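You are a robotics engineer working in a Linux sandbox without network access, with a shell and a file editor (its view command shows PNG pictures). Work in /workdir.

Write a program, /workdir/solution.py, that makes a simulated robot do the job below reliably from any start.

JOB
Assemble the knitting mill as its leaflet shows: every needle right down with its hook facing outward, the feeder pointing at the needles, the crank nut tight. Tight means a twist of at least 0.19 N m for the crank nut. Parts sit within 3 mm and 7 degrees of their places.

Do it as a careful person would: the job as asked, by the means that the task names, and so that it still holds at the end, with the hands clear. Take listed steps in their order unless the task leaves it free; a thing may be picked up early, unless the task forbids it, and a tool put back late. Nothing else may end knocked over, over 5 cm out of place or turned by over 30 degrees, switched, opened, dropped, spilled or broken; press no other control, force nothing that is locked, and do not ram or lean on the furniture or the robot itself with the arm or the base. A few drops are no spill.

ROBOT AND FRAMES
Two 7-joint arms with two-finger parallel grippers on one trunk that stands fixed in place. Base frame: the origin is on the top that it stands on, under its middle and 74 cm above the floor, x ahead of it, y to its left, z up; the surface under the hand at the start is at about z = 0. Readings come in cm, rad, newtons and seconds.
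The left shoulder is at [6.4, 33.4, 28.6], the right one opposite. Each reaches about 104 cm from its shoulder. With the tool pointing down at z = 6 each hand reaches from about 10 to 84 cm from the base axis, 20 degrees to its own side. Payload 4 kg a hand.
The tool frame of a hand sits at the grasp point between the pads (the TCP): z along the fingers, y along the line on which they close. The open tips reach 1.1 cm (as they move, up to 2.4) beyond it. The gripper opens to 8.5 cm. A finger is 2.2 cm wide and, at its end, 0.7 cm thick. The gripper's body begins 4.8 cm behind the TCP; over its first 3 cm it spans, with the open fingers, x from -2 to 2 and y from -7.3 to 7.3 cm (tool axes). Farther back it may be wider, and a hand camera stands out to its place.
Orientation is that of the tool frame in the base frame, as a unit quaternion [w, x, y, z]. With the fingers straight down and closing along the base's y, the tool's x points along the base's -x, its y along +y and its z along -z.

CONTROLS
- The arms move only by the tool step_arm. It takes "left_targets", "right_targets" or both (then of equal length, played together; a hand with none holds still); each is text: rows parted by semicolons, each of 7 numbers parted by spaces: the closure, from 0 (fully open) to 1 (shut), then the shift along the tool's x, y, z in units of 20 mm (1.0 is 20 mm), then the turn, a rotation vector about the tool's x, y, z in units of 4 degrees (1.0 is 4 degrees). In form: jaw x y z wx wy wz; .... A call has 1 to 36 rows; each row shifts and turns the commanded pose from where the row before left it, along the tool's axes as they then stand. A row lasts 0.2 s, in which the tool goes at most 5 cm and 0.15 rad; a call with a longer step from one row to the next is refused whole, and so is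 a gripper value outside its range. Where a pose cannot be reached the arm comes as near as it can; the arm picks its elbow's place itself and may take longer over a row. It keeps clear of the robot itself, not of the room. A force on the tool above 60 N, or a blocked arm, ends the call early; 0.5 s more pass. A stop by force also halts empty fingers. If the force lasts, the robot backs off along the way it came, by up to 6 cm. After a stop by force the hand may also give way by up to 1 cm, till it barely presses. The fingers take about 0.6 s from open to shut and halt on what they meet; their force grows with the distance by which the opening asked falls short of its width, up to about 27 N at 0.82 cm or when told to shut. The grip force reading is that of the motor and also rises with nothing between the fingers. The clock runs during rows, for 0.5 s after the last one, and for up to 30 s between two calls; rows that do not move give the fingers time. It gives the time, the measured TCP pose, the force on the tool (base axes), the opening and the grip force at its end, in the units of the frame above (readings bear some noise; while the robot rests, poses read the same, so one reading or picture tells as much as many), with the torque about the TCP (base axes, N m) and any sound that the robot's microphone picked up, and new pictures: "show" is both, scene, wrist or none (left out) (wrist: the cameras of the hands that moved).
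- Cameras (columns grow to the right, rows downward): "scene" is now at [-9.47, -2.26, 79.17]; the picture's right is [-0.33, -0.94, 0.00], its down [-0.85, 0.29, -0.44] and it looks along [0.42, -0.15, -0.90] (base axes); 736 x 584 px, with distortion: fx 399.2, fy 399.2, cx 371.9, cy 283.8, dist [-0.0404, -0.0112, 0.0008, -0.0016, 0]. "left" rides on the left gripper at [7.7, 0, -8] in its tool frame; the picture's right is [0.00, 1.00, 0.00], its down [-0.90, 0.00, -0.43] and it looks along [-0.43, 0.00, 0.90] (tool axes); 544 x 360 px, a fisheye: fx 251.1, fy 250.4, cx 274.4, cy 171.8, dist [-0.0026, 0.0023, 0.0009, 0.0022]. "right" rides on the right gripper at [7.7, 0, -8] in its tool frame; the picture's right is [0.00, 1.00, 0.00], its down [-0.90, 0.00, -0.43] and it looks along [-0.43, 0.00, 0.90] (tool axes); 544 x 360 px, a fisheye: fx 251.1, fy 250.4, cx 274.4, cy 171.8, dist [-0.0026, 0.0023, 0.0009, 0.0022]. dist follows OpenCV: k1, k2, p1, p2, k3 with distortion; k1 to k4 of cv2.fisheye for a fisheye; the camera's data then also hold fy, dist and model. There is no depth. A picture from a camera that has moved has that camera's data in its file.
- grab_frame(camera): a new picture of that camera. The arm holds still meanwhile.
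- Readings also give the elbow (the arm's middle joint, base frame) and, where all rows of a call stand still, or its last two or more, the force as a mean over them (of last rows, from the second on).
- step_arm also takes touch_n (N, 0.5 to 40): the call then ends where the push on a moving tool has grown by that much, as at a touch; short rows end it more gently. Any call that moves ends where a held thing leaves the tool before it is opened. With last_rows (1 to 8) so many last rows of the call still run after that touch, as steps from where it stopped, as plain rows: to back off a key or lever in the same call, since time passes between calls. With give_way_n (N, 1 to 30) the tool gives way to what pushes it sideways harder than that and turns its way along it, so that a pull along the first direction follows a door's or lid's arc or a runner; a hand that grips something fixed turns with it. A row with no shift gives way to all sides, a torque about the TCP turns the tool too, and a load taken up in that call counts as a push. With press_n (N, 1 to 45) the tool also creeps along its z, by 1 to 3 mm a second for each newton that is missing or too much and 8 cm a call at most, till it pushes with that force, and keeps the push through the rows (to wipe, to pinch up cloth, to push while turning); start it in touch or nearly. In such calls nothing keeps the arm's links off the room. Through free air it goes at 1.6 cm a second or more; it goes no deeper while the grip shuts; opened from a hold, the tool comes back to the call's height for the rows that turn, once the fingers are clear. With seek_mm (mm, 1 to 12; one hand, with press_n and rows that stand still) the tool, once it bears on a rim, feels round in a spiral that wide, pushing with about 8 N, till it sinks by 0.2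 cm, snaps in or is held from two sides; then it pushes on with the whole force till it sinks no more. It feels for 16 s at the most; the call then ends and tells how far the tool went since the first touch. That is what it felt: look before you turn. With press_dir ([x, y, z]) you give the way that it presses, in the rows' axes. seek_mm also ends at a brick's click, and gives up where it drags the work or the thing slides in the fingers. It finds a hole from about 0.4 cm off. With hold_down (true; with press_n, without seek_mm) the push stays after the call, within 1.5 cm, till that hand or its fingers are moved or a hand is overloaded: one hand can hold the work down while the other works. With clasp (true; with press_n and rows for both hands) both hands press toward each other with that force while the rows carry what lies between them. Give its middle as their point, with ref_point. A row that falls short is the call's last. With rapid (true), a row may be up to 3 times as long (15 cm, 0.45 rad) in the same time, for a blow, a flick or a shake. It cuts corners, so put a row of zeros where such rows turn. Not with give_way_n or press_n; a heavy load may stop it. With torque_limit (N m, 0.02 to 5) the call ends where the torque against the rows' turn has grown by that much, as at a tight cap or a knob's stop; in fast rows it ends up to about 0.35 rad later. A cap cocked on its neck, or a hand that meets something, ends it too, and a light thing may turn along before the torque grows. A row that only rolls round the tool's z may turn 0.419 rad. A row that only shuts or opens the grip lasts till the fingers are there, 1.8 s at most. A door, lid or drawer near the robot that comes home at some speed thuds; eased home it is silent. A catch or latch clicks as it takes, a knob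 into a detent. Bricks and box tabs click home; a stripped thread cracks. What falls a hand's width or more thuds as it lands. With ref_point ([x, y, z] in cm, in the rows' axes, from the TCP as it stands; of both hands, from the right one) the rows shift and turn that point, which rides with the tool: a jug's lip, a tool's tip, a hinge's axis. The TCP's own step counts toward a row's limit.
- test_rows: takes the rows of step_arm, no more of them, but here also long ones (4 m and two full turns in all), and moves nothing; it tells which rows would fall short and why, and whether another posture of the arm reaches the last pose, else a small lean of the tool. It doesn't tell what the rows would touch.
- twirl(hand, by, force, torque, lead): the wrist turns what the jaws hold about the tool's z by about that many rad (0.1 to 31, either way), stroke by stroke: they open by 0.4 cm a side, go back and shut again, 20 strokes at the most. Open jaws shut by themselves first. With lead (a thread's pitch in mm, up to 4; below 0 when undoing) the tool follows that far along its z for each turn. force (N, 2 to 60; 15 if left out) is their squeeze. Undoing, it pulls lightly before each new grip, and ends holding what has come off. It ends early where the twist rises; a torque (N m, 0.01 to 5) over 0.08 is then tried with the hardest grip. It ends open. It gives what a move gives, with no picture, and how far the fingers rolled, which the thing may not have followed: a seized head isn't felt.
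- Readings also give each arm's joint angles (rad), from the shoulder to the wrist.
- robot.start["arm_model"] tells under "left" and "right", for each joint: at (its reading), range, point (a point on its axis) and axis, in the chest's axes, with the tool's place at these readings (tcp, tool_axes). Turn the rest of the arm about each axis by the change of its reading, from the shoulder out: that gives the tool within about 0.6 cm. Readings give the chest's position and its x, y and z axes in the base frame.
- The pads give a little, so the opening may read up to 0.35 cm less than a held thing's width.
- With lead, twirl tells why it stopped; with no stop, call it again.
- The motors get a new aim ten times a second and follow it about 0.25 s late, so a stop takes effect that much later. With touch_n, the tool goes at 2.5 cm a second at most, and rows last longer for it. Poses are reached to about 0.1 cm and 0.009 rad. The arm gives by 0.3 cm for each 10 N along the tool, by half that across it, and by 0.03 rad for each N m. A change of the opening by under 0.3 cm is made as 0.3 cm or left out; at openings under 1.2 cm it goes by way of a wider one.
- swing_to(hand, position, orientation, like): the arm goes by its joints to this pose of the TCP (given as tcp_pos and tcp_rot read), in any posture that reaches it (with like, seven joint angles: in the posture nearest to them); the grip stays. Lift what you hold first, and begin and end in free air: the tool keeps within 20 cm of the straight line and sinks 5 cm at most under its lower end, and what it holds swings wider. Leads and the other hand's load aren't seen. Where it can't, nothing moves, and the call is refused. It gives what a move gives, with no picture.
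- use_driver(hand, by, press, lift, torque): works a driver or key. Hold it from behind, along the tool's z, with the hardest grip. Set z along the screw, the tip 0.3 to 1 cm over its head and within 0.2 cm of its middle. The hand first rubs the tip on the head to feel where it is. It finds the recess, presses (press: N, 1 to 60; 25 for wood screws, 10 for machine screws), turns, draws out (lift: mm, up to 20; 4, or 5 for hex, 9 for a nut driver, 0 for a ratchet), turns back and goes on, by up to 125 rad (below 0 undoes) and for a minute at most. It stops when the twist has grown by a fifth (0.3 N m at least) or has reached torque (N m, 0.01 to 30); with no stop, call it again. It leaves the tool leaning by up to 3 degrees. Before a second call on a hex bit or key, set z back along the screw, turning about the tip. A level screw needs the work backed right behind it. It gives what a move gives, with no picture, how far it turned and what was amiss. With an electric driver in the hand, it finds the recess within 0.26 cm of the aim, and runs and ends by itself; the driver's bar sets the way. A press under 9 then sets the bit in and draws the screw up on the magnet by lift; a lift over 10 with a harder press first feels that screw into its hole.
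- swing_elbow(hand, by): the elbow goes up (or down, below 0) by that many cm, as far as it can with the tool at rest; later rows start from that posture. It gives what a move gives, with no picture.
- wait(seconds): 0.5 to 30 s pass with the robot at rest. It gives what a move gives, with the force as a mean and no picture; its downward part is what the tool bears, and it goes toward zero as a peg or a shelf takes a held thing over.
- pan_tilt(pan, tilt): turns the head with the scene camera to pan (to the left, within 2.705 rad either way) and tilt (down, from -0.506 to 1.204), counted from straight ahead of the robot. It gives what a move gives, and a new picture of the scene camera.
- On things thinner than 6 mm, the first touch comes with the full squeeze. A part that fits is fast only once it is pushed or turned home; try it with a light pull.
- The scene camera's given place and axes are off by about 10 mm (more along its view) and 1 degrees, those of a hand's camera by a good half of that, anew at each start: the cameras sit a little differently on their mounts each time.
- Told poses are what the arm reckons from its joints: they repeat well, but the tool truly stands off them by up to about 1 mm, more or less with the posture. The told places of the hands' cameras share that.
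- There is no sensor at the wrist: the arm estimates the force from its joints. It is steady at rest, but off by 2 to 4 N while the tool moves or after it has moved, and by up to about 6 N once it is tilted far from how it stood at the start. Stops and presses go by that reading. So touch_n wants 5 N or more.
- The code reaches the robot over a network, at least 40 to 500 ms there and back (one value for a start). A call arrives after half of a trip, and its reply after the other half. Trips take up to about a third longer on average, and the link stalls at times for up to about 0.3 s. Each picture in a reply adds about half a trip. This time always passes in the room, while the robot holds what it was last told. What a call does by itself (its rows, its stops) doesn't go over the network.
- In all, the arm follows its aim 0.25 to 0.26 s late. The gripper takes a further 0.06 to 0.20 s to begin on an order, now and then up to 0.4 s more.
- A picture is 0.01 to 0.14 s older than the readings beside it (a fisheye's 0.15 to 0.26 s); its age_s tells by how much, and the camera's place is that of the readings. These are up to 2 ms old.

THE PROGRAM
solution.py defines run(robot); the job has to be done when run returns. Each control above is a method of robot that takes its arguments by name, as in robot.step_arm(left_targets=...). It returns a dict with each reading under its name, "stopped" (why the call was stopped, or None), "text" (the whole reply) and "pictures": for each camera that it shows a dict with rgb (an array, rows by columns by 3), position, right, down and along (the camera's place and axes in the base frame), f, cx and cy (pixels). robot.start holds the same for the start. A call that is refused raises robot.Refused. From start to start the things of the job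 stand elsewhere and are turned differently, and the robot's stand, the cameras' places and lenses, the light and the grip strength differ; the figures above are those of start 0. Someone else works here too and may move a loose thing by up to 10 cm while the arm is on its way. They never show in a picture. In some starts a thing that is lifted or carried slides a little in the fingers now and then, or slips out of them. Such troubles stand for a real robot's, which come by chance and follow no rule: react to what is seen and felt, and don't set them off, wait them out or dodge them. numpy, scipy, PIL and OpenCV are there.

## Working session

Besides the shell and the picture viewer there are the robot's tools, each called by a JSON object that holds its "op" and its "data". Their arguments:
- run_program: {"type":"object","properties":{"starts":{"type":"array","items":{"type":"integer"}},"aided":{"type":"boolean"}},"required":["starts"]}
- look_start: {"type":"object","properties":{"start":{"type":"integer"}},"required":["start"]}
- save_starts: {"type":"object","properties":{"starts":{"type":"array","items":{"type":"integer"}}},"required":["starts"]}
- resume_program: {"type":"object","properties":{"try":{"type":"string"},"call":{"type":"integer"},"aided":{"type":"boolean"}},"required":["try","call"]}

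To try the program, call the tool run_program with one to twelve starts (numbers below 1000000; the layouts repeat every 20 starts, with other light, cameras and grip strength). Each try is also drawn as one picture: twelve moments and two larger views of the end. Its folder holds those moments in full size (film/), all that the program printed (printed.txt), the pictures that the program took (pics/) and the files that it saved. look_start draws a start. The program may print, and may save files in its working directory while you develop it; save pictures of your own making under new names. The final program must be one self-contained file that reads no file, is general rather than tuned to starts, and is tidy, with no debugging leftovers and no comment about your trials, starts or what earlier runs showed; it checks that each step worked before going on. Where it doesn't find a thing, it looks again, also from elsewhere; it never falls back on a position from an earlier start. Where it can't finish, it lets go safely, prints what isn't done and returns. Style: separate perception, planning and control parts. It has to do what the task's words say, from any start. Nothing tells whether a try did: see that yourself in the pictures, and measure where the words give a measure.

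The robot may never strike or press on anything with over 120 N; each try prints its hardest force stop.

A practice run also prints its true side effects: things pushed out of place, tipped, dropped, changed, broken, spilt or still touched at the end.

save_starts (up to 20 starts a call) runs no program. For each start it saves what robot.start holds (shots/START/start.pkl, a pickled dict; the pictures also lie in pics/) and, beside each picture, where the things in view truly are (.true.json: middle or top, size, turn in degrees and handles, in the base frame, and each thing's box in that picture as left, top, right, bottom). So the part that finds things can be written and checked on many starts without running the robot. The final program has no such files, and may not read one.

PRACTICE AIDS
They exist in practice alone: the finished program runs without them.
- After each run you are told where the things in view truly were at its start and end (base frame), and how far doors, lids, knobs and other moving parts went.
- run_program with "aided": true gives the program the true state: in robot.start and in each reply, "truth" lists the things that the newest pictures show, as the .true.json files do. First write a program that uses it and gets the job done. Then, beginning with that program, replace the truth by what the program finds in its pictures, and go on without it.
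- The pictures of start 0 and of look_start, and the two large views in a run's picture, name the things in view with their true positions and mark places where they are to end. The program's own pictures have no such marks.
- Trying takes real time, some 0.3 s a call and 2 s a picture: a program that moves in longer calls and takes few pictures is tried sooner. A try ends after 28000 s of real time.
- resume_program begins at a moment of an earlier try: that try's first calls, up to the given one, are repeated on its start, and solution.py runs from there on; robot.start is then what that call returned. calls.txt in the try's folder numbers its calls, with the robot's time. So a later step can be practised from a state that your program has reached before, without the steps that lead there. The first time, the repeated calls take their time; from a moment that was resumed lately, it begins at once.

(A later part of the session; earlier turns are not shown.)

```bash
cd /workdir && cat src/d_planning.py src/e_control.py src/f_cell.py
```

```text
# ======================================================================================
# Planning
# ======================================================================================

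Grasp = namedtuple("Grasp", "tool contact width effort")
Plan = namedtuple("Plan", "cost arm grasp seat")
# Zones are the bounds of the room and then the robot's own body, all drawn generously.
Obstacles = namedtuple("Obstacles", "things zones")

TAKING_GAP = 1.2
RELEASING_GAP = 0.62


class Chain:
    """An arm's joints."""

    def __init__(self, model, chest):
        self.rest, self.limits = np.array(model["at"]), np.array(model["range"])
        self.points = apply(chest, model["point"])
        self.axes = unit(np.array(model["axis"]) @ chest[:3, :3].T)
        self.tool = chest @ from_axes(model["tool_axes"], model["tcp"])
        self.shoulder = self.points[1]

    def forward(self, joints):
        """The tool's pose, and a point on each joint's axis with its direction."""
        rotation, offset, points, axes = np.eye(3), np.zeros(3), [], []
        for point, axis, angle in zip(self.points, self.axes, joints - self.rest):
            points.append(rotation @ point + offset)
            axes.append(rotation @ axis)
            rotation = rotation @ cv2.Rodrigues(angle * axis)[0]
            offset = points[-1] - rotation @ point
        moved = pose(offset)
        moved[:3, :3] = rotation
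        return moved @ self.tool, np.array(points), np.array(axes)

    def elbow_up(self, tool):
        """Joint angles with the elbow on top that come roughly to a pose."""
        joints = np.array([0, 0.4, 0, 1.6, 0, 1.14, 0])
        _, points, axes = self.forward(joints)
        now, then = points[5] - points[0], apply(tool, [0, 0, -31]) - points[0]
        joints[0] = np.arctan2(np.cross(now, then)[2], now[:2] @ then[:2]) * axes[0, 2]
        joints[6] = np.radians(yaw_of(tool @ inverse(self.forward(joints)[0]))) * axes[6, 2]
        return joints

    def solve(self, tool, near=None):
        """Joint angles for a pose: near given ones, else with the elbow on top. None if there are
        none well within the joints' ranges."""
        joints = self.elbow_up(tool) if near is None else np.array(near, float)
        free = [0, 1, 3, 4, 5, 6] if near is None else list(range(7))
        for _ in range(20):
            frame, points, axes = self.forward(joints)
            rotation = cv2.Rodrigues(tool[:3, :3] @ frame[:3, :3].T)[0].ravel()
            error = np.r_[tool[:3, 3] - frame[:3, 3], 30 * rotation]
            if np.abs(error).max() < 0.05:
                joints = wrap(joints, 2 * np.pi)
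                return joints if self.spare(joints).min() > 0.05 else None
            slopes = np.c_[np.cross(axes, frame[:3, 3] - points), 30 * axes].T[:, free]
            step = slopes.T @ np.linalg.solve(slopes @ slopes.T + np.eye(6), error)
            joints[free] += step * min(1.0, 0.6 / np.abs(step).max())
        return None

    def spare(self, joints):
        return np.minimum(joints - self.limits[:, 0], self.limits[:, 1] - joints)

    def forearm(self, joints):
        return link(*self.forward(joints)[1][[3, 5]])

    def bodies(self, joints, opening):
        tool, points, _ = self.forward(joints)
        return [*hand(tool, opening), link(points[1], points[3]), self.forearm(joints)]


def strain(arm, tool, opening, obstacles):
    """How awkward it is to bring the hand straight down to a pose (inf if it can't be done), and
    the joint angles there."""
    joints = arm.chain.solve(tool)
    if joints is None or arm.chain.solve(raised(tool, 8), joints) is None:
        return np.inf, joints
    least = np.inf
    for rise in (0, 2.5, 7):
        tips, wrist = hand(raised(tool, rise), opening)
        least = min(least, room([wrist], obstacles.things), room([tips, wrist], obstacles.zones))
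        if least < 0.8 or room([tips], obstacles.things) < 0.06:
            return np.inf, joints
    tightness = np.maximum(1 - arm.chain.spare(joints) / 0.25, 0).sum()
    reach = np.linalg.norm(tool[:2, 3] - arm.chain.shoulder[:2])
    return tightness + max(3 - least, 0) + reach / 30 + max(reach - 55, 0) / 3, joints


def grasps(pinches, leans):
    """The tool's poses in a part's frame that hold it."""
    found = []
    for grip, flip, lean in product(pinches, (0, 180), leans):
        contact = grip.frame @ turn(z=flip) @ turn(y=lean)
        bite = (grip.bite - 1.1 * abs(np.sin(np.radians(lean)))) / np.cos(np.radians(lean))
        tool = contact @ shift(z=bite - tip_reach(grip.width))
        found.append(Grasp(tool, contact, grip.width, grip.effort + abs(lean) / 8))
    return found


def best_plan(body, seats, options):
    """The easiest way to take a body to one of the seats. Each option is an arm with a grasp, the
    cost of choosing them and what is in that arm's way."""
    best = Plan(np.inf, None, None, None)
    order = sorted(range(len(seats)), key=lambda index: angle_between(body.place, seats[index]))
    for effort, arm, grasp, obstacles in sorted(options, key=lambda option: option[0]):
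        if effort + 1.5 >= best.cost:
            break
        around = Obstacles([*obstacles.things, body], obstacles.zones)
        cost, before = strain(arm, body.place @ grasp.tool, grasp.width + TAKING_GAP, around)
        for index in order:
            if effort + cost + 0.8 + angle_between(body.place, seats[index]) / 150 >= best.cost:
                break
            tool = seats[index] @ grasp.tool
            more, after = strain(arm, tool, grasp.width + RELEASING_GAP, obstacles)
            if more < np.inf:
                total = effort + cost + more + np.abs(after - before).max() / 2.6
                best = min(best, Plan(total, arm, grasp, index), key=lambda plan: plan.cost)
    return best if best.arm else None


def carried(tool, opening, load):
    return hand(tool, opening) + ([Body(load.part, tool @ load.place)] if load else [])


def crossing(arm, target, obstacles):
    """The poses above the hand and above the target between which the joints can swing freely,
    and the joint angles at the second; None if there is no such height."""
    now = carried(arm.aim, arm.opening, arm.load)
    margins = [1.2] * len(obstacles.things) + [min(1.2, room(now, [zone]) - 0.5)
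                                               for zone in obstacles.zones]

    def free(joints):
        bodies = carried(arm.chain.forward(joints)[0], arm.opening, arm.load)
        return (all(room(bodies, [obstacle]) > margin
                    for obstacle, margin in zip(chain(*obstacles), margins))
                and room([arm.chain.forearm(joints)], obstacles.zones[:1]) > -1)

    heights = np.arange(arm.aim[2, 3] + 1, 37, 1) if arm.load else range(12, 37, 3)
    for band in [(height, np.inf) for height in (0, *heights)] + [(21, 21)]:
        ends = [raised(end, np.clip(end[2, 3], *band) - end[2, 3]) for end in (arm.aim, target)]
        first, last = arm.chain.solve(ends[0], arm.joints), arm.chain.solve(ends[1])
        first = arm.joints if first is None and distance(ends[0], arm.aim) < 0.1 else first
        if first is None or last is None:
            continue
        path = list(np.linspace(first, last, 3 + int(np.abs(last - first).max() / 0.06)))
        if all(map(free, path[::4] + path[2::4] + path[1::2])):
            return *ends, last
    return None


def stairs(arm, target, obstacles):
    """Poses on a load's way to a target, each the last that it reaches without being lifted."""
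    last = arm.chain.solve(target)
    stops, before = [arm.aim], arm.aim
    for joints in [] if last is None else np.linspace(arm.joints, last, 30):
        tool = arm.chain.forward(joints)[0]
        tool[2, 3] = before[2, 3]
        while room(carried(tool, arm.opening, arm.load), obstacles.things) < 1.7:
            tool = raised(tool, 0.5)
        if tool[2, 3] > before[2, 3] and np.linalg.norm((before - stops[-1])[:2, 3]) > 4:
            stops.append(before)
        before = tool
    return stops[1:]


def stations(arm, point, away, yaws, obstacles):
    """By yaw, the poses from which the hand, pointing down, has a point in clear view from so far
    away, each with its joint angles."""
    found = {}
    for yaw in yaws:
        tool = pose(point, yaw) @ DOWN @ shift(0.26 * away - 7.7, 0, 8 - 0.97 * away)
        joints = arm.chain.solve(tool)
        if joints is not None and room(hand(tool, arm.opening), chain(*obstacles)) > 2:
            found[yaw] = tool, joints
    return found


def vantage(arm, point, away, obstacles):
    """A pose from which the arm can look at a point, with the least turn of its joints."""
    choices = stations(arm, point, away, range(0, 360, 45), obstacles).values()
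    return min(choices, key=lambda choice: np.abs(choice[1] - arm.joints).max(), default=[None])[0]


def circuit(arm, point, away, obstacles):
    """Three poses, a quarter turn apart, from which the arm can look at a point."""
    places, choices = stations(arm, point, away, range(0, 360, 30), obstacles), []
    for first, way in product(places, (90, -90)):
        yaws = [(first + index * way) % 360 for index in range(3)]
        if all(yaw in places for yaw in yaws):
            path = [arm.joints] + [places[yaw][1] for yaw in yaws]
            choices.append((np.abs(np.diff(path, axis=0)).max(1).sum(), yaws))
    return [places[yaw][0] for yaw in min(choices)[1]] if choices else []


def hover(arm, goal, host, focus, clearance, obstacles):
    """The pose near a goal from which the camera sees enough of the host, around a focus, past
    the held part. It lies at least the clearance above the goal."""
    marks = apply(host.place, host.part.edges(apply(inverse(host.place), focus + 20 * UP), 0.25)[0])
    marks = marks[np.argsort(np.linalg.norm(marks - focus, axis=1))[:150]]
    backward = unit(-goal[:3, 0] * [1, 1, 0])
    choices = []
    for back, rise in product((0, 2.5, 5, 8), (0, 2, 5)):
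        tool = pose(back * backward) @ raised(goal, clearance + rise)
        bodies = carried(tool, arm.opening, arm.load)
        if back and (room(bodies, chain(*obstacles)) < 0.6 or arm.chain.solve(tool) is None):
            continue
        eye = (tool @ arm.mount)[:3, 3]
        open_view = unhidden(marks, eye, obstacles.things)
        share = unhidden(marks[open_view], eye, bodies[::2], 0.1).sum() / max(open_view.sum(), 1)
        choices.append((10 * max(0.7 - share, 0) + (back + rise) / 10, back, rise, tool))
    return min(choices)[3]


# ======================================================================================
# Control
# ======================================================================================

OPENINGS = (0, 0.85, 1.31, 1.73, 2.53, 3.4, 4.23, 5.91, 8.5)
CLOSURES = (1, 0.9, 0.85, 0.8, 0.7, 0.6, 0.5, 0.3, 0)
GIVE = 0.03  # cm for each newton along the tool


class Setback(Exception):
    """Something went wrong that another try may mend."""


class Arm:
    """One arm. Rows are steps from the commanded pose, so that pose is kept here as the aim."""

    def __init__(self, robot, side):
        start = robot.start
        self.robot, self.side, self.reading = robot, side, start
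        chest = from_axes(start["chest axes"], start["chest position"])
        self.chain = Chain(start["arm_model"][side], chest)
        self.told_mount = inverse(self.chain.tool) @ told_camera(start["pictures"][side])
        self.mount, self.gains = self.told_mount, 1.0
        self.aim = self.measured
        self.closure = np.interp(self.opening, OPENINGS, CLOSURES)
        self.load, self.contact, self.width = None, None, 0.0

    def read(self, name):
        return np.array(self.reading[f"{self.side}_{name}"], float)

    @property
    def measured(self):
        frame = pose(self.read("tcp_pos"))
        frame[:3, :3] = Rotation.from_quat(np.roll(self.read("tcp_rot"), -1)).as_matrix()
        return frame

    @property
    def joints(self):
        return self.read("joint angles")

    @property
    def opening(self):
        return max(float(self.read("opening")), 0.0)

    def look(self):
        picture = self.robot.grab_frame(camera=self.side)["pictures"][self.side]
        tool = told_camera(picture) @ inverse(self.told_mount)
        tool[:3, 3] = self.read("tcp_pos")
        return View(picture, tool @ self.mount, hand(tool, self.opening)[0], self.gains)

    def call(self, method, **arguments):
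        """Runs a control, and notices when the load is gone. Returns why it stopped, if it did."""
        try:
            self.reading = method(**arguments)
        except self.robot.Refused as refusal:
            raise Setback(f"the {self.side} arm refused a move: {refusal}") from None
        stopped = self.reading["stopped"] or ""
        if self.load and ("left the tool" in stopped or self.opening < self.width - 0.4):
            name, self.load, self.aim = self.load.part.name, None, self.measured
            raise Setback(f"the {name} slipped out of the fingers")
        return stopped

    def play(self, steps, **options):
        rows = [[self.closure, *step[:3] / 2, *step[3:] / 4] for step in steps]
        text = "; ".join(" ".join(f"{value:.5f}" for value in row) for row in rows)
        return self.call(self.robot.step_arm, **{f"{self.side}_targets": text}, **options)

    def follow(self, target, stride, **options):
        """Goes straight toward a pose. Returns whether a touch ended it."""
        start, change = self.aim, untwist(inverse(self.aim) @ target)
        count = 1 + int(max(np.linalg.norm(change[:3]) / stride, np.linalg.norm(change[3:]) / 6))
        path = [start @ twist(change * share) for share in np.linspace(0, 1, count + 1)]
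        steps = [untwist(inverse(a) @ b) for a, b in zip(path, path[1:])] + [np.zeros(6)]
        for first in range(0, len(steps), 36):
            stopped = self.play(steps[first:first + 36], **options)
            if "as much as was asked" in stopped:
                gone = untwist(inverse(start) @ self.measured)[:3]
                share = gone @ change[:3] / (change[:3] @ change[:3] + 1e-9)
                self.aim = start @ twist(change * share)
                return True
            if stopped:
                self.aim = self.measured
                if "left the tool" in stopped:
                    return self.follow(target, stride, **options)
                raise Setback(f"the {self.side} arm {stopped}")
        self.aim = target
        return False

    def move(self, target):
        """Goes straight through free air. A miss corrects the aim that is kept."""
        for _ in range(2):
            if distance(self.aim, target) < 0.02 and angle_between(self.aim, target) < 0.2:
                return
            self.follow(target, 2.0 if self.load else 3.0)
            miss = self.measured[:3, 3] - target[:3, 3]
            self.aim = pose(np.where(np.abs(miss) > 0.14, miss, 0)) @ target
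            if angle_between(self.measured, target) > 1.2:
                self.aim = self.measured
            elif distance(self.aim, target) < 0.4:
                return
        raise Setback(f"the {self.side} arm fell short of a pose")

    def feel(self, target, stride=0.5, force=8):
        """Goes slowly toward a pose. Returns whether it met something on the way."""
        return self.follow(target, stride, touch_n=force)

    def swing(self, target, joints):
        quaternion = np.roll(Rotation.from_matrix(target[:3, :3]).as_quat(), 1)
        stopped = self.call(self.robot.swing_to, hand=self.side, position=target[:3, 3].tolist(),
                            orientation=quaternion.tolist(), like=joints.tolist())
        self.aim = target
        if stopped or distance(self.measured, target) > 0.5:
            self.aim = self.measured
            raise Setback(f"the {self.side} arm did not finish a swing: {stopped}")

    def raise_elbow(self):
        self.call(self.robot.swing_elbow, hand=self.side, by=12)

    def press(self, force, depth):
        """Sinks straight down, by about this depth, until it pushes with the force."""
        for _ in range(3):
            before = self.measured[2, 3]
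            self.push(force, 5 + int(4 * depth))
            if self.read("force")[2] > force - 4 or before - self.measured[2, 3] < 0.1:
                return
            depth = 1

    def push(self, force, rows, **options):
        stopped = self.play([np.zeros(6)] * rows, press_n=force,
                            press_dir=(-self.aim[2, :3]).tolist(), **options)
        basis = self.measured if stopped else self.aim
        self.aim = raised(basis, self.measured[2, 3] - GIVE * self.read("force")[2] - basis[2, 3])

    def seek(self):
        """Feels round on a rim for the hole."""
        self.push(10, 4, seek_mm=3)

    def open_to(self, width):
        self.load = None
        self.closure = np.interp(width, OPENINGS, CLOSURES)
        if abs(self.opening - width) > 0.2:
            self.play([np.zeros(6)])

    def shut(self):
        self.closure = 1.0
        self.play([np.zeros(6)])

    def take(self, part, place, grasp):
        """Shuts the fingers on a part. Load and contact are kept in the tool frame."""
        self.shut()
        if not -0.35 < self.opening - grasp.width < 0.45:
            self.open_to(max(grasp.width + TAKING_GAP, self.opening + RELEASING_GAP))
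            raise Setback(f"the fingers did not close on the {part.name}")
        miss = twist(untwist(inverse(self.measured) @ place @ grasp.tool) * [1, 0, 1, 0, 1, 0])
        self.load, self.width = Body(part, miss @ inverse(grasp.tool)), self.opening
        self.contact = self.load.place @ grasp.contact

    def level(self, z):
        """Points the tool straight down at a height, without rolling it."""
        self.move(pose((*self.aim[:2, 3], z), yaw_of(self.aim @ DOWN)) @ DOWN)

    def screw(self, torque, lead):
        """Turns what is between the fingers clockwise for a while. Returns the twist that ended
        it: the one asked for, or that at which the fingers slipped, else 0."""
        stopped = self.call(self.robot.twirl, hand=self.side, by=9, torque=torque, lead=lead)
        self.aim, self.closure = self.measured, np.interp(self.opening, OPENINGS, CLOSURES)
        if "nothing" in stopped:
            raise Setback("the fingers lost the nut")
        slipped = re.search(r"about ([\d.]+) N m", stopped)
        return torque if "torque asked" in stopped else float(slipped[1]) if slipped else 0.0


# The corners, from the base, of the space in which an empty hand can turn about freely.
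FREE_AIR = np.array([(-20, -44, 20), (9, 60, 22)])


class Cell:
    """Both arms in the room: one works while the other waits beside the board."""

    def __init__(self, robot):
        self.robot, self.scene = robot, Scene()
        self.arms = [Arm(robot, side) for side in ("left", "right")]

    def other(self, arm):
        return self.arms[arm is self.arms[0]]

    def working(self):
        return max(self.arms, key=lambda arm: distance(arm.aim, self.berth(arm)))

    def berth(self, arm):
        side = 1 if arm.side == "left" else -1
        return pose(apply(self.scene.base, (6, 49 * side, 21)), 180) @ DOWN

    def obstacles(self, arm, *without, parked=False):
        other = self.other(arm)
        joints = other.chain.solve(self.berth(other)) if parked else other.joints
        zones = [Body(BOUNDS, self.scene.base), Body(TRUNK, np.eye(4)),
                 *other.chain.bodies(joints, other.opening)]
        return Obstacles(self.scene.bodies(*without), zones)

    def cross(self, arm, target):
        """Goes up and across to above a pose. Returns whether there was a free way."""
        route = crossing(arm, target, self.obstacles(arm))
        if route:
            start, end, joints = route
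            arm.move(start)
            if distance(start, end) > 10 or np.abs(joints - arm.joints).max() > 0.4:
                arm.swing(end, joints)
            arm.move(end)
        return bool(route)

    def detour(self, arm, target):
        """Crosses by way of a stop above the base, which keeps a long swing off the leaflet."""
        above = apply(self.scene.base, (0, 0, 20))
        stops = [from_axes(tool[:3, :3].T, above) for tool in (target, arm.aim)]
        return any(self.cross(arm, stop) and self.cross(arm, target) for stop in stops)

    def travel(self, arm, target):
        """Goes up, across and down to a pose. A part that would land on its feet is kept low,
        so that it cannot fall far."""
        if arm.load and arm.load.part not in RODS:
            for stop in stairs(arm, target, self.obstacles(arm)):
                self.cross(arm, stop)
        if not (self.cross(arm, target) or self.detour(arm, target)):
            raise Setback(f"the {arm.side} arm has no free way")
        if arm.aim[2, 3] - target[2, 3] > 1:
            arm.move(raised(target, min(arm.aim[2, 3] - target[2, 3], 5)))
            if arm.feel(target):
                raise Setback(f"the {arm.side} hand met something on its way down")
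        arm.move(target)

    def withdraw(self, arm):
        """Brings the elbow up, and the hand away from the side wall and from under the shelf."""
        arm.raise_elbow()
        target = arm.aim.copy()
        target[:3, 3] = np.clip(target[:3, 3], *(self.scene.base[:3, 3] + FREE_AIR))
        arm.move(target)

    def park(self, arm):
        if distance(arm.aim, self.berth(arm)) > 3:
            self.travel(arm, self.berth(arm))

    def engage(self, arm):
        self.park(self.other(arm))

    def look_at(self, arm, point, away):
        tool = vantage(arm, point, away, self.obstacles(arm))
        if tool is None:
            raise Setback(f"the {arm.side} arm cannot get a view")
        self.travel(arm, tool)
        return arm.look()
```

```bash
cd /workdir && cat src/g_task.py
```

```text
# ======================================================================================
# The job
# ======================================================================================

# Seats are given in the host's frame. So far above its seat a part meets its guide (entry), and is
# surely inside it (caught).
Step = namedtuple("Step", "part host seats entry caught")
NEEDLES = [f"needle {number}" for number in range(1, 13)]
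LOOSE = (RACK, CYLINDER, RING, CRANK, FEEDER, NUT, MAST_IN_HOLDER)
STORES = {NEEDLE: RACK, MAST: MAST_IN_HOLDER}
LEANS = (0, -10, 10, -20, 20, -30, 30)
NUT_PITCH = 1.0  # mm
NUT_TORQUE, NUT_TIGHT = 0.3, 0.22  # N m: what is aimed at, and what will do
TRIES = 4
# The head's pans and tilts, and points in the base's frame for the hands, to look for a thing.
GLANCES = [(0, 1.1), (0.4, 1.0), (-0.4, 1.0), (0, 0.8)]
LOOKOUTS = [(x, y, -3) for x in (6, -10) for y in (-30, -12, 8, 28)]
# Offsets in the tool's axes for further tries at a narrow hole.
NUDGES = [(0, 0), (0, 0), (0.12, 0), (-0.12, 0), (0, 0.08), (0, -0.08),
          (0.26, 0), (-0.26, 0), (0.4, 0), (-0.4, 0)]


def turned(position, step):
    return [pose(position, yaw) for yaw in range(0, 360, step)]


STEPS = [Step(RING, BASE, turned((0, 0, 0), 30), 0.42, 0.25),
         Step(CYLINDER, BASE, turned((0, 0, 0.6), 90), 1.85, 1.0),
         Step(CRANK, BASE, [pose((*SHAFT, 0.84), 180)], 2.55, 0.6),
         Step(NUT, CRANK, turned((0, 0, 1.66), 30), 0.85, 0.4),
         *[Step(NEEDLE, CYLINDER, SLOTS, 3.5, 2.0)] * len(SLOTS),
         Step(MAST, BASE, turned((*SOCKET, 0), 90), 1.8, 1.0),
         Step(FEEDER, MAST, turned((0, 0, 8.5), 90), 1.3, 0.7)]


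class Workshop(Cell):
    """Keeps track of where the things are."""

    def __init__(self, robot):
        super().__init__(robot)
        self.taken = set()

    def head_views(self):
        """Pictures from the head as it stands, and then turned in other ways."""
        for glance in (None, *GLANCES):
            reply = (self.robot.pan_tilt(pan=glance[0], tilt=glance[1]) if glance
                     else self.robot.grab_frame(camera="scene"))
            yield View(reply["pictures"]["scene"], told_camera(reply["pictures"]["scene"]))

    def find_base(self):
        """Finds the base roughly. The cameras' places are off mostly along their views."""
        for view in chain(self.head_views(), map(Arm.look, self.arms)):
            found = find(view, BASE, self.scene)
            if found and found[0].quality > 0.55:
                place, along = found[0].place, view.camera[:3, 2]
                return pose(along * (BOARD_TOP + BASE_HEIGHT - place[2, 3]) / along[2]) @ place
        raise Setback("the mill's base is nowhere to be seen")

    def calibrate(self, arm):
        """Finds how the camera sits on the hand by looking at the base from three sides."""
        views = []
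        for tool in circuit(arm, apply(self.scene.base, BASE.middle), 24, self.obstacles(arm)):
            self.travel(arm, tool)
            views.append(arm.look())
        fits = [sight_base(view, self.scene.base) for view in views]
        if len(fits) < 3 or min(found.quality for found in fits) < 0.45:
            raise Setback(f"the {arm.side} camera cannot make out the base")
        sightings = [found.place for found in fits]
        mount, self.scene.base, misfit = camera_mount(views, sightings, arm.mount)
        if misfit > 5:
            raise Setback(f"the {arm.side} camera's views do not agree")
        arm.mount, arm.gains = mount, white_balance(views, self.scene.base)
        for view in views:
            view.camera, view.gains = view.tool @ mount, arm.gains
        return views

    def survey(self):
        self.scene.things = {UNSEEN.name: Body(UNSEEN, self.scene.base)}
        for arm in self.arms:
            self.withdraw(arm)
        views = []
        for arm, side in zip(self.arms[::-1], (-1, 1)):
            self.engage(arm)
            views += self.calibrate(arm)
            views.append(self.look_at(arm, apply(self.scene.base, (3, 17 * side, -3)), 38))
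        del self.scene.things[UNSEEN.name]
        for part in [part for part in LOOSE if not self.spot(views, part, part.name)]:
            self.locate(part, part.name)

    def register(self, name, part, place):
        """Notes a thing's place. The rack and the holder bring along the rods that are in them."""
        if part is RACK:
            place = place @ turn(z=180 * round(yaw_of(inverse(self.scene.base) @ place) / 180))
            name = RACK.name
            for needle, hole in zip(NEEDLES, RACK_HOLES):
                if needle not in self.taken:
                    self.scene.note(needle, NEEDLE, place @ hole)
        elif part is MAST_IN_HOLDER:
            self.scene.note(MAST.name, MAST, place)
            name, part = HOLDER.name, HOLDER
        self.scene.note(name, part, place)

    def forget(self, name):
        """Drops a thing from the scene; a rod that was not yet taken goes with its whole store."""
        names = [name]
        if name in NEEDLES and name not in self.taken:
            names = [RACK.name, *(set(NEEDLES) - self.taken)]
        elif name == MAST.name and name not in self.taken:
            names.append(HOLDER.name)
        for each in names:
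            self.scene.things.pop(each, None)

    def spot(self, views, part, name):
        """Notes the part's best place in the views. Returns whether it is in any."""
        finds = [find(view, part, self.scene, name in self.taken) for view in views]
        found = max(chain(*finds), key=merit, default=None)
        if found is None or merit(found) < (0.72 if part is RACK else 0.45):
            return False
        self.register(name, part, found.place if leans(found.place)
                      else self.scene.settled(part, found.place))
        return True

    def leads(self, part):
        """Where to look for a missing part: under the hand that is out, wherever the head sees its
        colour, and then all over the board."""
        here = np.r_[self.working().aim[:2, 3], BOARD_TOP]
        yield here
        self.park(self.working())
        points = []
        for view in self.head_views():
            view.gains = white_balance([view], self.scene.base)
            for guess in guesses(view, part, self.scene):
                point = apply(guess, part.middle)
                if all(np.linalg.norm(point - other) > 8 for other in points):
                    points.append(point)
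        for group in (points, apply(self.scene.base, LOOKOUTS)):
            yield from sorted(group, key=lambda point: np.linalg.norm(point - here))[:8]

    def locate(self, part, name):
        """Searches for a part. A rod can only be taken standing, so it is sought in its store."""
        if part in RODS:
            self.taken.discard(name)
            self.forget(name)
            part = STORES[part]
        for point in self.leads(part):
            able = [arm for arm in self.arms
                    if vantage(arm, point, 28, self.obstacles(arm, parked=True)) is not None]
            if able:
                arm = min(able, key=lambda arm: np.linalg.norm(arm.aim[:3, 3] - point))
                self.engage(arm)
                if self.spot([self.look_at(arm, point, 28)], part, name):
                    return
        raise Setback(f"the {part.name} is nowhere to be seen")

    def measure_source(self, view, name):
        """Measures a part that is about to be taken. Returns how far it is from where it was."""
        part, before = self.scene[name]
        store = STORES.get(part)
        if store is RACK:
            found = track(view, self.scene, RACK.name, 0.8, focus=before[:3, 3])
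            place = found.place @ RACK_HOLES[NEEDLES.index(name)]
            needle = fit(view, part, place, self.scene.screens(name), FIRM)
            found = found._replace(quality=(found.quality + needle.quality) / 2)
        elif store is MAST_IN_HOLDER:
            others = self.scene.screens(name, HOLDER.name)
            found = fit(view, store, search(view, store, [before], others, 0.8)[0], others, FLAT)
        else:
            found = refit(view, self.scene, name, before)
            if found.quality < 0.6:
                elsewhere = find(view, part, self.scene, name in self.taken)
                found = max([found, *(refit(view, self.scene, name, other.place)
                                      for other in elsewhere[:3])], key=merit)
        if found.quality < 0.45:
            self.forget(name)
            raise Setback(f"the {name} is not where it was")
        self.register(name, store or part, found.place)
        after = self.scene[name].place
        return distance(before, after) + angle_between(before, after) / 15


class Assembly(Workshop):
    def __init__(self, robot):
        super().__init__(robot)
        self.fitted, self.nut_tight = {}, False
        self.current, self.choice, self.mishaps = None, [], Counter()

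    def free_seats(self, step):
        host = self.scene[step.host.name].place
        if step.host is MAST:
            inward = self.scene.base[:3, 3] - host[:3, 3]
            return [max(step.seats, key=lambda seat: (host @ seat)[:3, 0] @ inward)]
        return [seat for seat in step.seats
                if not any(seat is taken for taken in self.fitted.values())]

    def interim(self, name, part, tips=(0,)):
        """A step that puts a part out of the way: a rod into its store, anything else where the
        board is clear. If it is let go there a little tipped, it sinks onto its feet."""
        if part is NEEDLE:
            return Step(part, RACK, [RACK_HOLES[NEEDLES.index(name)]], 1.95, 1.0)
        if part is MAST:
            return Step(part, HOLDER, turned((0, 0, 0), 90), 1.8, 1.0)
        others = self.scene.screens(name)
        seats = [part.resting(seat @ turn(x=tip), -BASE_HEIGHT)
                 for x, y, tip in product(range(-8, 13, 5), range(-37, 32, 6), tips)
                 for seat in turned((x, y, 0), 90)]
        rooms = [room([Body(part, self.scene.base @ seat)], others) for seat in seats]
        clear = [seat for seat, free in zip(seats, rooms) if free > 0.9 * max(rooms)]
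        return Step(part, BOARD, clear, 0, 0.5)

    def next_name(self, step):
        """A needle that has gone astray comes first. Then come those nearest to a shoulder, while
        the cylinder is still open."""
        def rank(name):
            if name in self.taken or name not in self.scene.things:
                return 0
            return min(np.linalg.norm(self.scene[name].place[:2, 3] - arm.chain.shoulder[:2])
                       for arm in self.arms)

        if step.part is not NEEDLE:
            return step.part.name
        return min((name for name in NEEDLES if name not in self.fitted), key=rank)

    def plan_leg(self, name, leg, choices):
        """Changing hands costs extra, and so do a hand and a grasp that have had a mishap."""
        seats, host = self.free_seats(leg), self.scene[leg.host.name].place
        options = []
        for arm in self.arms:
            obstacles = self.obstacles(arm, name, parked=True)
            change = 0.0 if arm is self.working() else 0.7
            for grasp in choices:
                mishaps = self.mishaps[name, arm] + self.mishaps[name, arm, grasp.tool.tobytes()]
                options.append((grasp.effort + change + mishaps, arm, grasp, obstacles))
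        plan = best_plan(self.scene[name], [host @ seat for seat in seats], options)
        return plan and (plan.arm, plan.grasp, leg, seats[plan.seat])

    def plan(self, name, step):
        """The arm, grasp, leg and seat for a part's next trip. Where no grasp serves both the
        part's place and its seat, that is a trip to an interim place."""
        part = step.part
        if upright(self.scene[name].place):
            usual = grasps(part.pinches, (0,) if part is NUT else LEANS)
            spare = grasps([*part.pinches, *part.spare], LEANS)
            plan = (self.plan_leg(name, step, usual)
                    or self.plan_leg(name, self.interim(name, part), spare))
        else:
            leg = self.interim(name, part, tips=(30, -30))
            plan = self.plan_leg(name, leg, grasps(part.righting, LEANS))
        if plan is None:
            raise Setback(f"neither hand can take the {name}")
        return plan

    def fetch(self, name, step):
        """Takes a part. It is looked at from above and again between the open fingers."""
        for _ in range(5):
            arm, grasp, leg, seat = self.plan(name, step)
            self.choice = [(name, arm), (name, arm, grasp.tool.tobytes())]
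            self.engage(arm)
            self.travel(arm, raised(self.scene[name].place @ grasp.tool, 6))
            arm.open_to(grasp.width + TAKING_GAP)
            if self.measure_source(arm.look(), name) > 1.0:
                continue
            tool = self.scene[name].place @ grasp.tool
            arm.move(raised(tool, 4))
            if not arm.feel(tool) and self.measure_source(arm.look(), name) < 0.5:
                arm.take(*self.scene[name], grasp)
                self.taken.add(name)
                self.forget(name)
                return arm, leg, seat
            arm.move(raised(tool, 6))
        raise Setback(f"the fingers do not get round the {name}")

    def sight(self, arm, step, seat):
        """Measures the load and its host in one picture. Returns the tool's pose at the seat."""
        view, host = arm.look(), step.host.name
        place = held(view, arm.load, arm.contact)
        if place is None:
            raise Setback(f"the {step.part.name} cannot be made out in the fingers")
        arm.load = Body(step.part, inverse(view.tool) @ place)
        focus = (self.scene[host].place @ seat)[:3, 3]
        measured = track(view, self.scene, host, 0.5, [Body(step.part, place)], focus)
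        if measured.quality < 0.35:
            raise Setback(f"the {host} is not where it was")
        self.register(host, step.host, measured.place)
        return self.goal(arm, step, seat)

    def goal(self, arm, step, seat):
        return self.scene[step.host.name].place @ seat @ inverse(arm.load.place)

    def insert(self, arm, step, seat):
        """Lowers the load into its seat. A rod would pivot in the fingers if it were rubbed round
        on the rim, so it is lifted and set down anew instead."""
        host = self.scene[step.host.name]
        focus = (host.place @ seat)[:3, 3] + step.entry * UP
        self.travel(arm, hover(arm, self.goal(arm, step, seat), host, focus, step.entry + 1.3,
                               self.obstacles(arm)))
        for nudge in NUDGES if step.part in RODS else NUDGES[:3]:
            goal = self.sight(arm, step, seat)
            start = pose(goal[:3, :2] @ nudge) @ raised(goal, step.entry + 0.8)
            if np.linalg.norm(start[:2, 3] - arm.aim[:2, 3]) > 0.8:
                arm.move(raised(start, max(arm.aim[2, 3] - start[2, 3], 0)))
            arm.move(start)
            arm.press(10, step.entry + 0.8)
            short = arm.measured[2, 3] - goal[2, 3]
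            if short > step.caught and step.part not in RODS:
                arm.seek()
                short = arm.measured[2, 3] - goal[2, 3]
            if 0.25 < short < step.entry - 0.3:
                arm.press(20, short)
                short = arm.measured[2, 3] - goal[2, 3]
            if short < step.caught:
                return
            if short > step.entry - 0.3:
                rim = raised(arm.measured @ arm.load.place, step.entry - short)
                arm.load = Body(step.part, inverse(arm.measured) @ rim)
            arm.move(raised(goal, max(short, step.entry) + 1.3))
        raise Setback(f"the {step.part.name} will not go in")

    def deliver(self, arm, name, step, seat):
        """Brings the load to a seat and lets go of it there."""
        if step.host is BOARD:
            self.travel(arm, raised(self.goal(arm, step, seat), 2))
            arm.press(6, 2)
            place = self.scene.settled(step.part, self.scene.base @ seat)
        else:
            self.insert(arm, step, seat)
            place = self.scene[step.host.name].place @ seat
        arm.open_to(arm.width + RELEASING_GAP)
        self.scene.note(name, step.part, place)
        if step.host in (RACK, HOLDER):
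            self.taken.remove(name)
        released = arm.measured
        arm.move(raised(arm.aim, 6))
        if step.host is MAST:
            self.plumb(arm, released)

    def plumb(self, arm, tool):
        """The feeder's weight can hold the mast aslant in its socket. The hand then takes the
        feeder again as it was let go, and eases the mast back until it rights itself."""
        for _ in range(TRIES):
            offset = sag(arm.look(), self.scene)
            if np.linalg.norm(offset) < 0.15:
                return
            arm.move(pose(offset) @ tool)
            arm.shut()
            arm.move(pose(0.25 * offset) @ tool)
            arm.open_to(arm.width + RELEASING_GAP)
            arm.move(raised(tool, 6))

    def inspect(self, arm, name):
        """Checks that a part sits in its place, if need be with a second look from elsewhere."""
        part, place = self.scene[name]
        if not (seated(arm.look(), self.scene, name)
                or seated(self.look_at(arm, apply(place, part.middle), 26), self.scene, name)):
            self.forget(name)
            raise Setback(f"the {name} does not sit in its place")

    def mount(self, step):
        name = self.current = self.next_name(step)
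        for _ in range(3):
            if name not in self.scene.things:
                self.locate(step.part, name)
            arm, leg, seat = self.fetch(name, step)
            self.deliver(arm, name, leg, seat)
            if leg is step:
                self.inspect(arm, name)
                self.fitted[name] = seat
                return
        raise Setback(f"the {name} cannot be taken in a way that suits its seat")

    def tighten(self):
        """Screws the nut down with the hand that is above it. The fingertips are brought back to
        just above the crank between the rounds."""
        arm, grip = self.working(), NUT.pinches[0]
        if not self.nut_tight:
            crank = self.scene[CRANK.name].place
            height = crank[2, 3] + CRANK.solids[0].top + 0.35 + tip_reach(grip.width)
            tool = pose((*crank[:2, 3], height), yaw_of(arm.aim @ DOWN)) @ DOWN
            arm.open_to(grip.width + TAKING_GAP)
            arm.move(raised(tool, 3))
            if arm.feel(tool):
                raise Setback("the fingers do not get round the crank nut")
            for _ in range(10):
                arm.level(height)
                self.nut_tight = arm.screw(NUT_TORQUE, NUT_PITCH) >= NUT_TIGHT
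                if self.nut_tight:
                    break
            else:
                raise Setback("the crank nut does not become tight")
        arm.move(raised(arm.aim, 6))

    def stow(self, arm):
        """Puts the load down in the nearest place out of the way that the arm can manage."""
        leg, obstacles = self.interim(self.current, arm.load.part), self.obstacles(arm)
        opening = arm.width + RELEASING_GAP
        goals = [self.goal(arm, leg, seat) for seat in leg.seats]
        costs = [strain(arm, goal, opening, obstacles)[0] + distance(arm.aim, goal) / 15
                 for goal in goals]
        if min(costs) == np.inf:
            raise Setback(f"there is no place for the {self.current}")
        self.deliver(arm, self.current, leg, leg.seats[np.argmin(costs)])

    def recover(self):
        """Frees the working hand and lifts it clear."""
        arm = self.working()
        self.mishaps.update(self.choice)
        if arm.load:
            self.stow(arm)
        elif arm.closure == 1:
            arm.open_to(arm.width + RELEASING_GAP)
        arm.move(raised(arm.aim, max(BOARD_TOP + 17 - arm.aim[2, 3], 0)))

    def persist(self, action, *arguments):
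        for attempt in range(1, TRIES + 1):
            try:
                if attempt > 1:
                    self.recover()
                return action(*arguments)
            except Setback as setback:
                if attempt == TRIES:
                    raise
                print(f"Trying again: {setback}.")

    def build(self):
        self.scene.base = self.find_base()
        self.persist(self.survey)
        for step in STEPS[len(self.fitted):]:
            self.persist(self.mount, step)
            if step.part is NUT:
                self.persist(self.tighten)

    def let_go(self, arm):
        """Lowers the load until it rests on something, and opens."""
        if arm.load:
            arm.feel(raised(arm.aim, -arm.aim[2, 3]))
            arm.open_to(arm.width + RELEASING_GAP)
            arm.move(raised(arm.aim, 8))

    def retire(self):
        """Empties both hands and takes them clear of the mill."""
        if self.scene.base is None:
            return
        arm = self.working()
        for action in (self.stow, self.let_go):
            with suppress(Setback):
                if arm.load:
                    action(arm)
        with suppress(Setback):
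            self.persist(self.park, arm)

    def left_to_do(self):
        missing = Counter(step.part.name for step in STEPS[len(self.fitted):])
        jobs = [f"fit {count} x {name}" for name, count in missing.items()]
        return jobs + ([] if self.nut_tight else ["tighten the crank nut"])


def run(robot):
    assembly = Assembly(robot)
    try:
        assembly.build()
        print("The knitting mill is assembled.")
    except Setback as setback:
        print(f"Stopped because {setback}. Not done: {', '.join(assembly.left_to_do())}.")
    assembly.retire()
```

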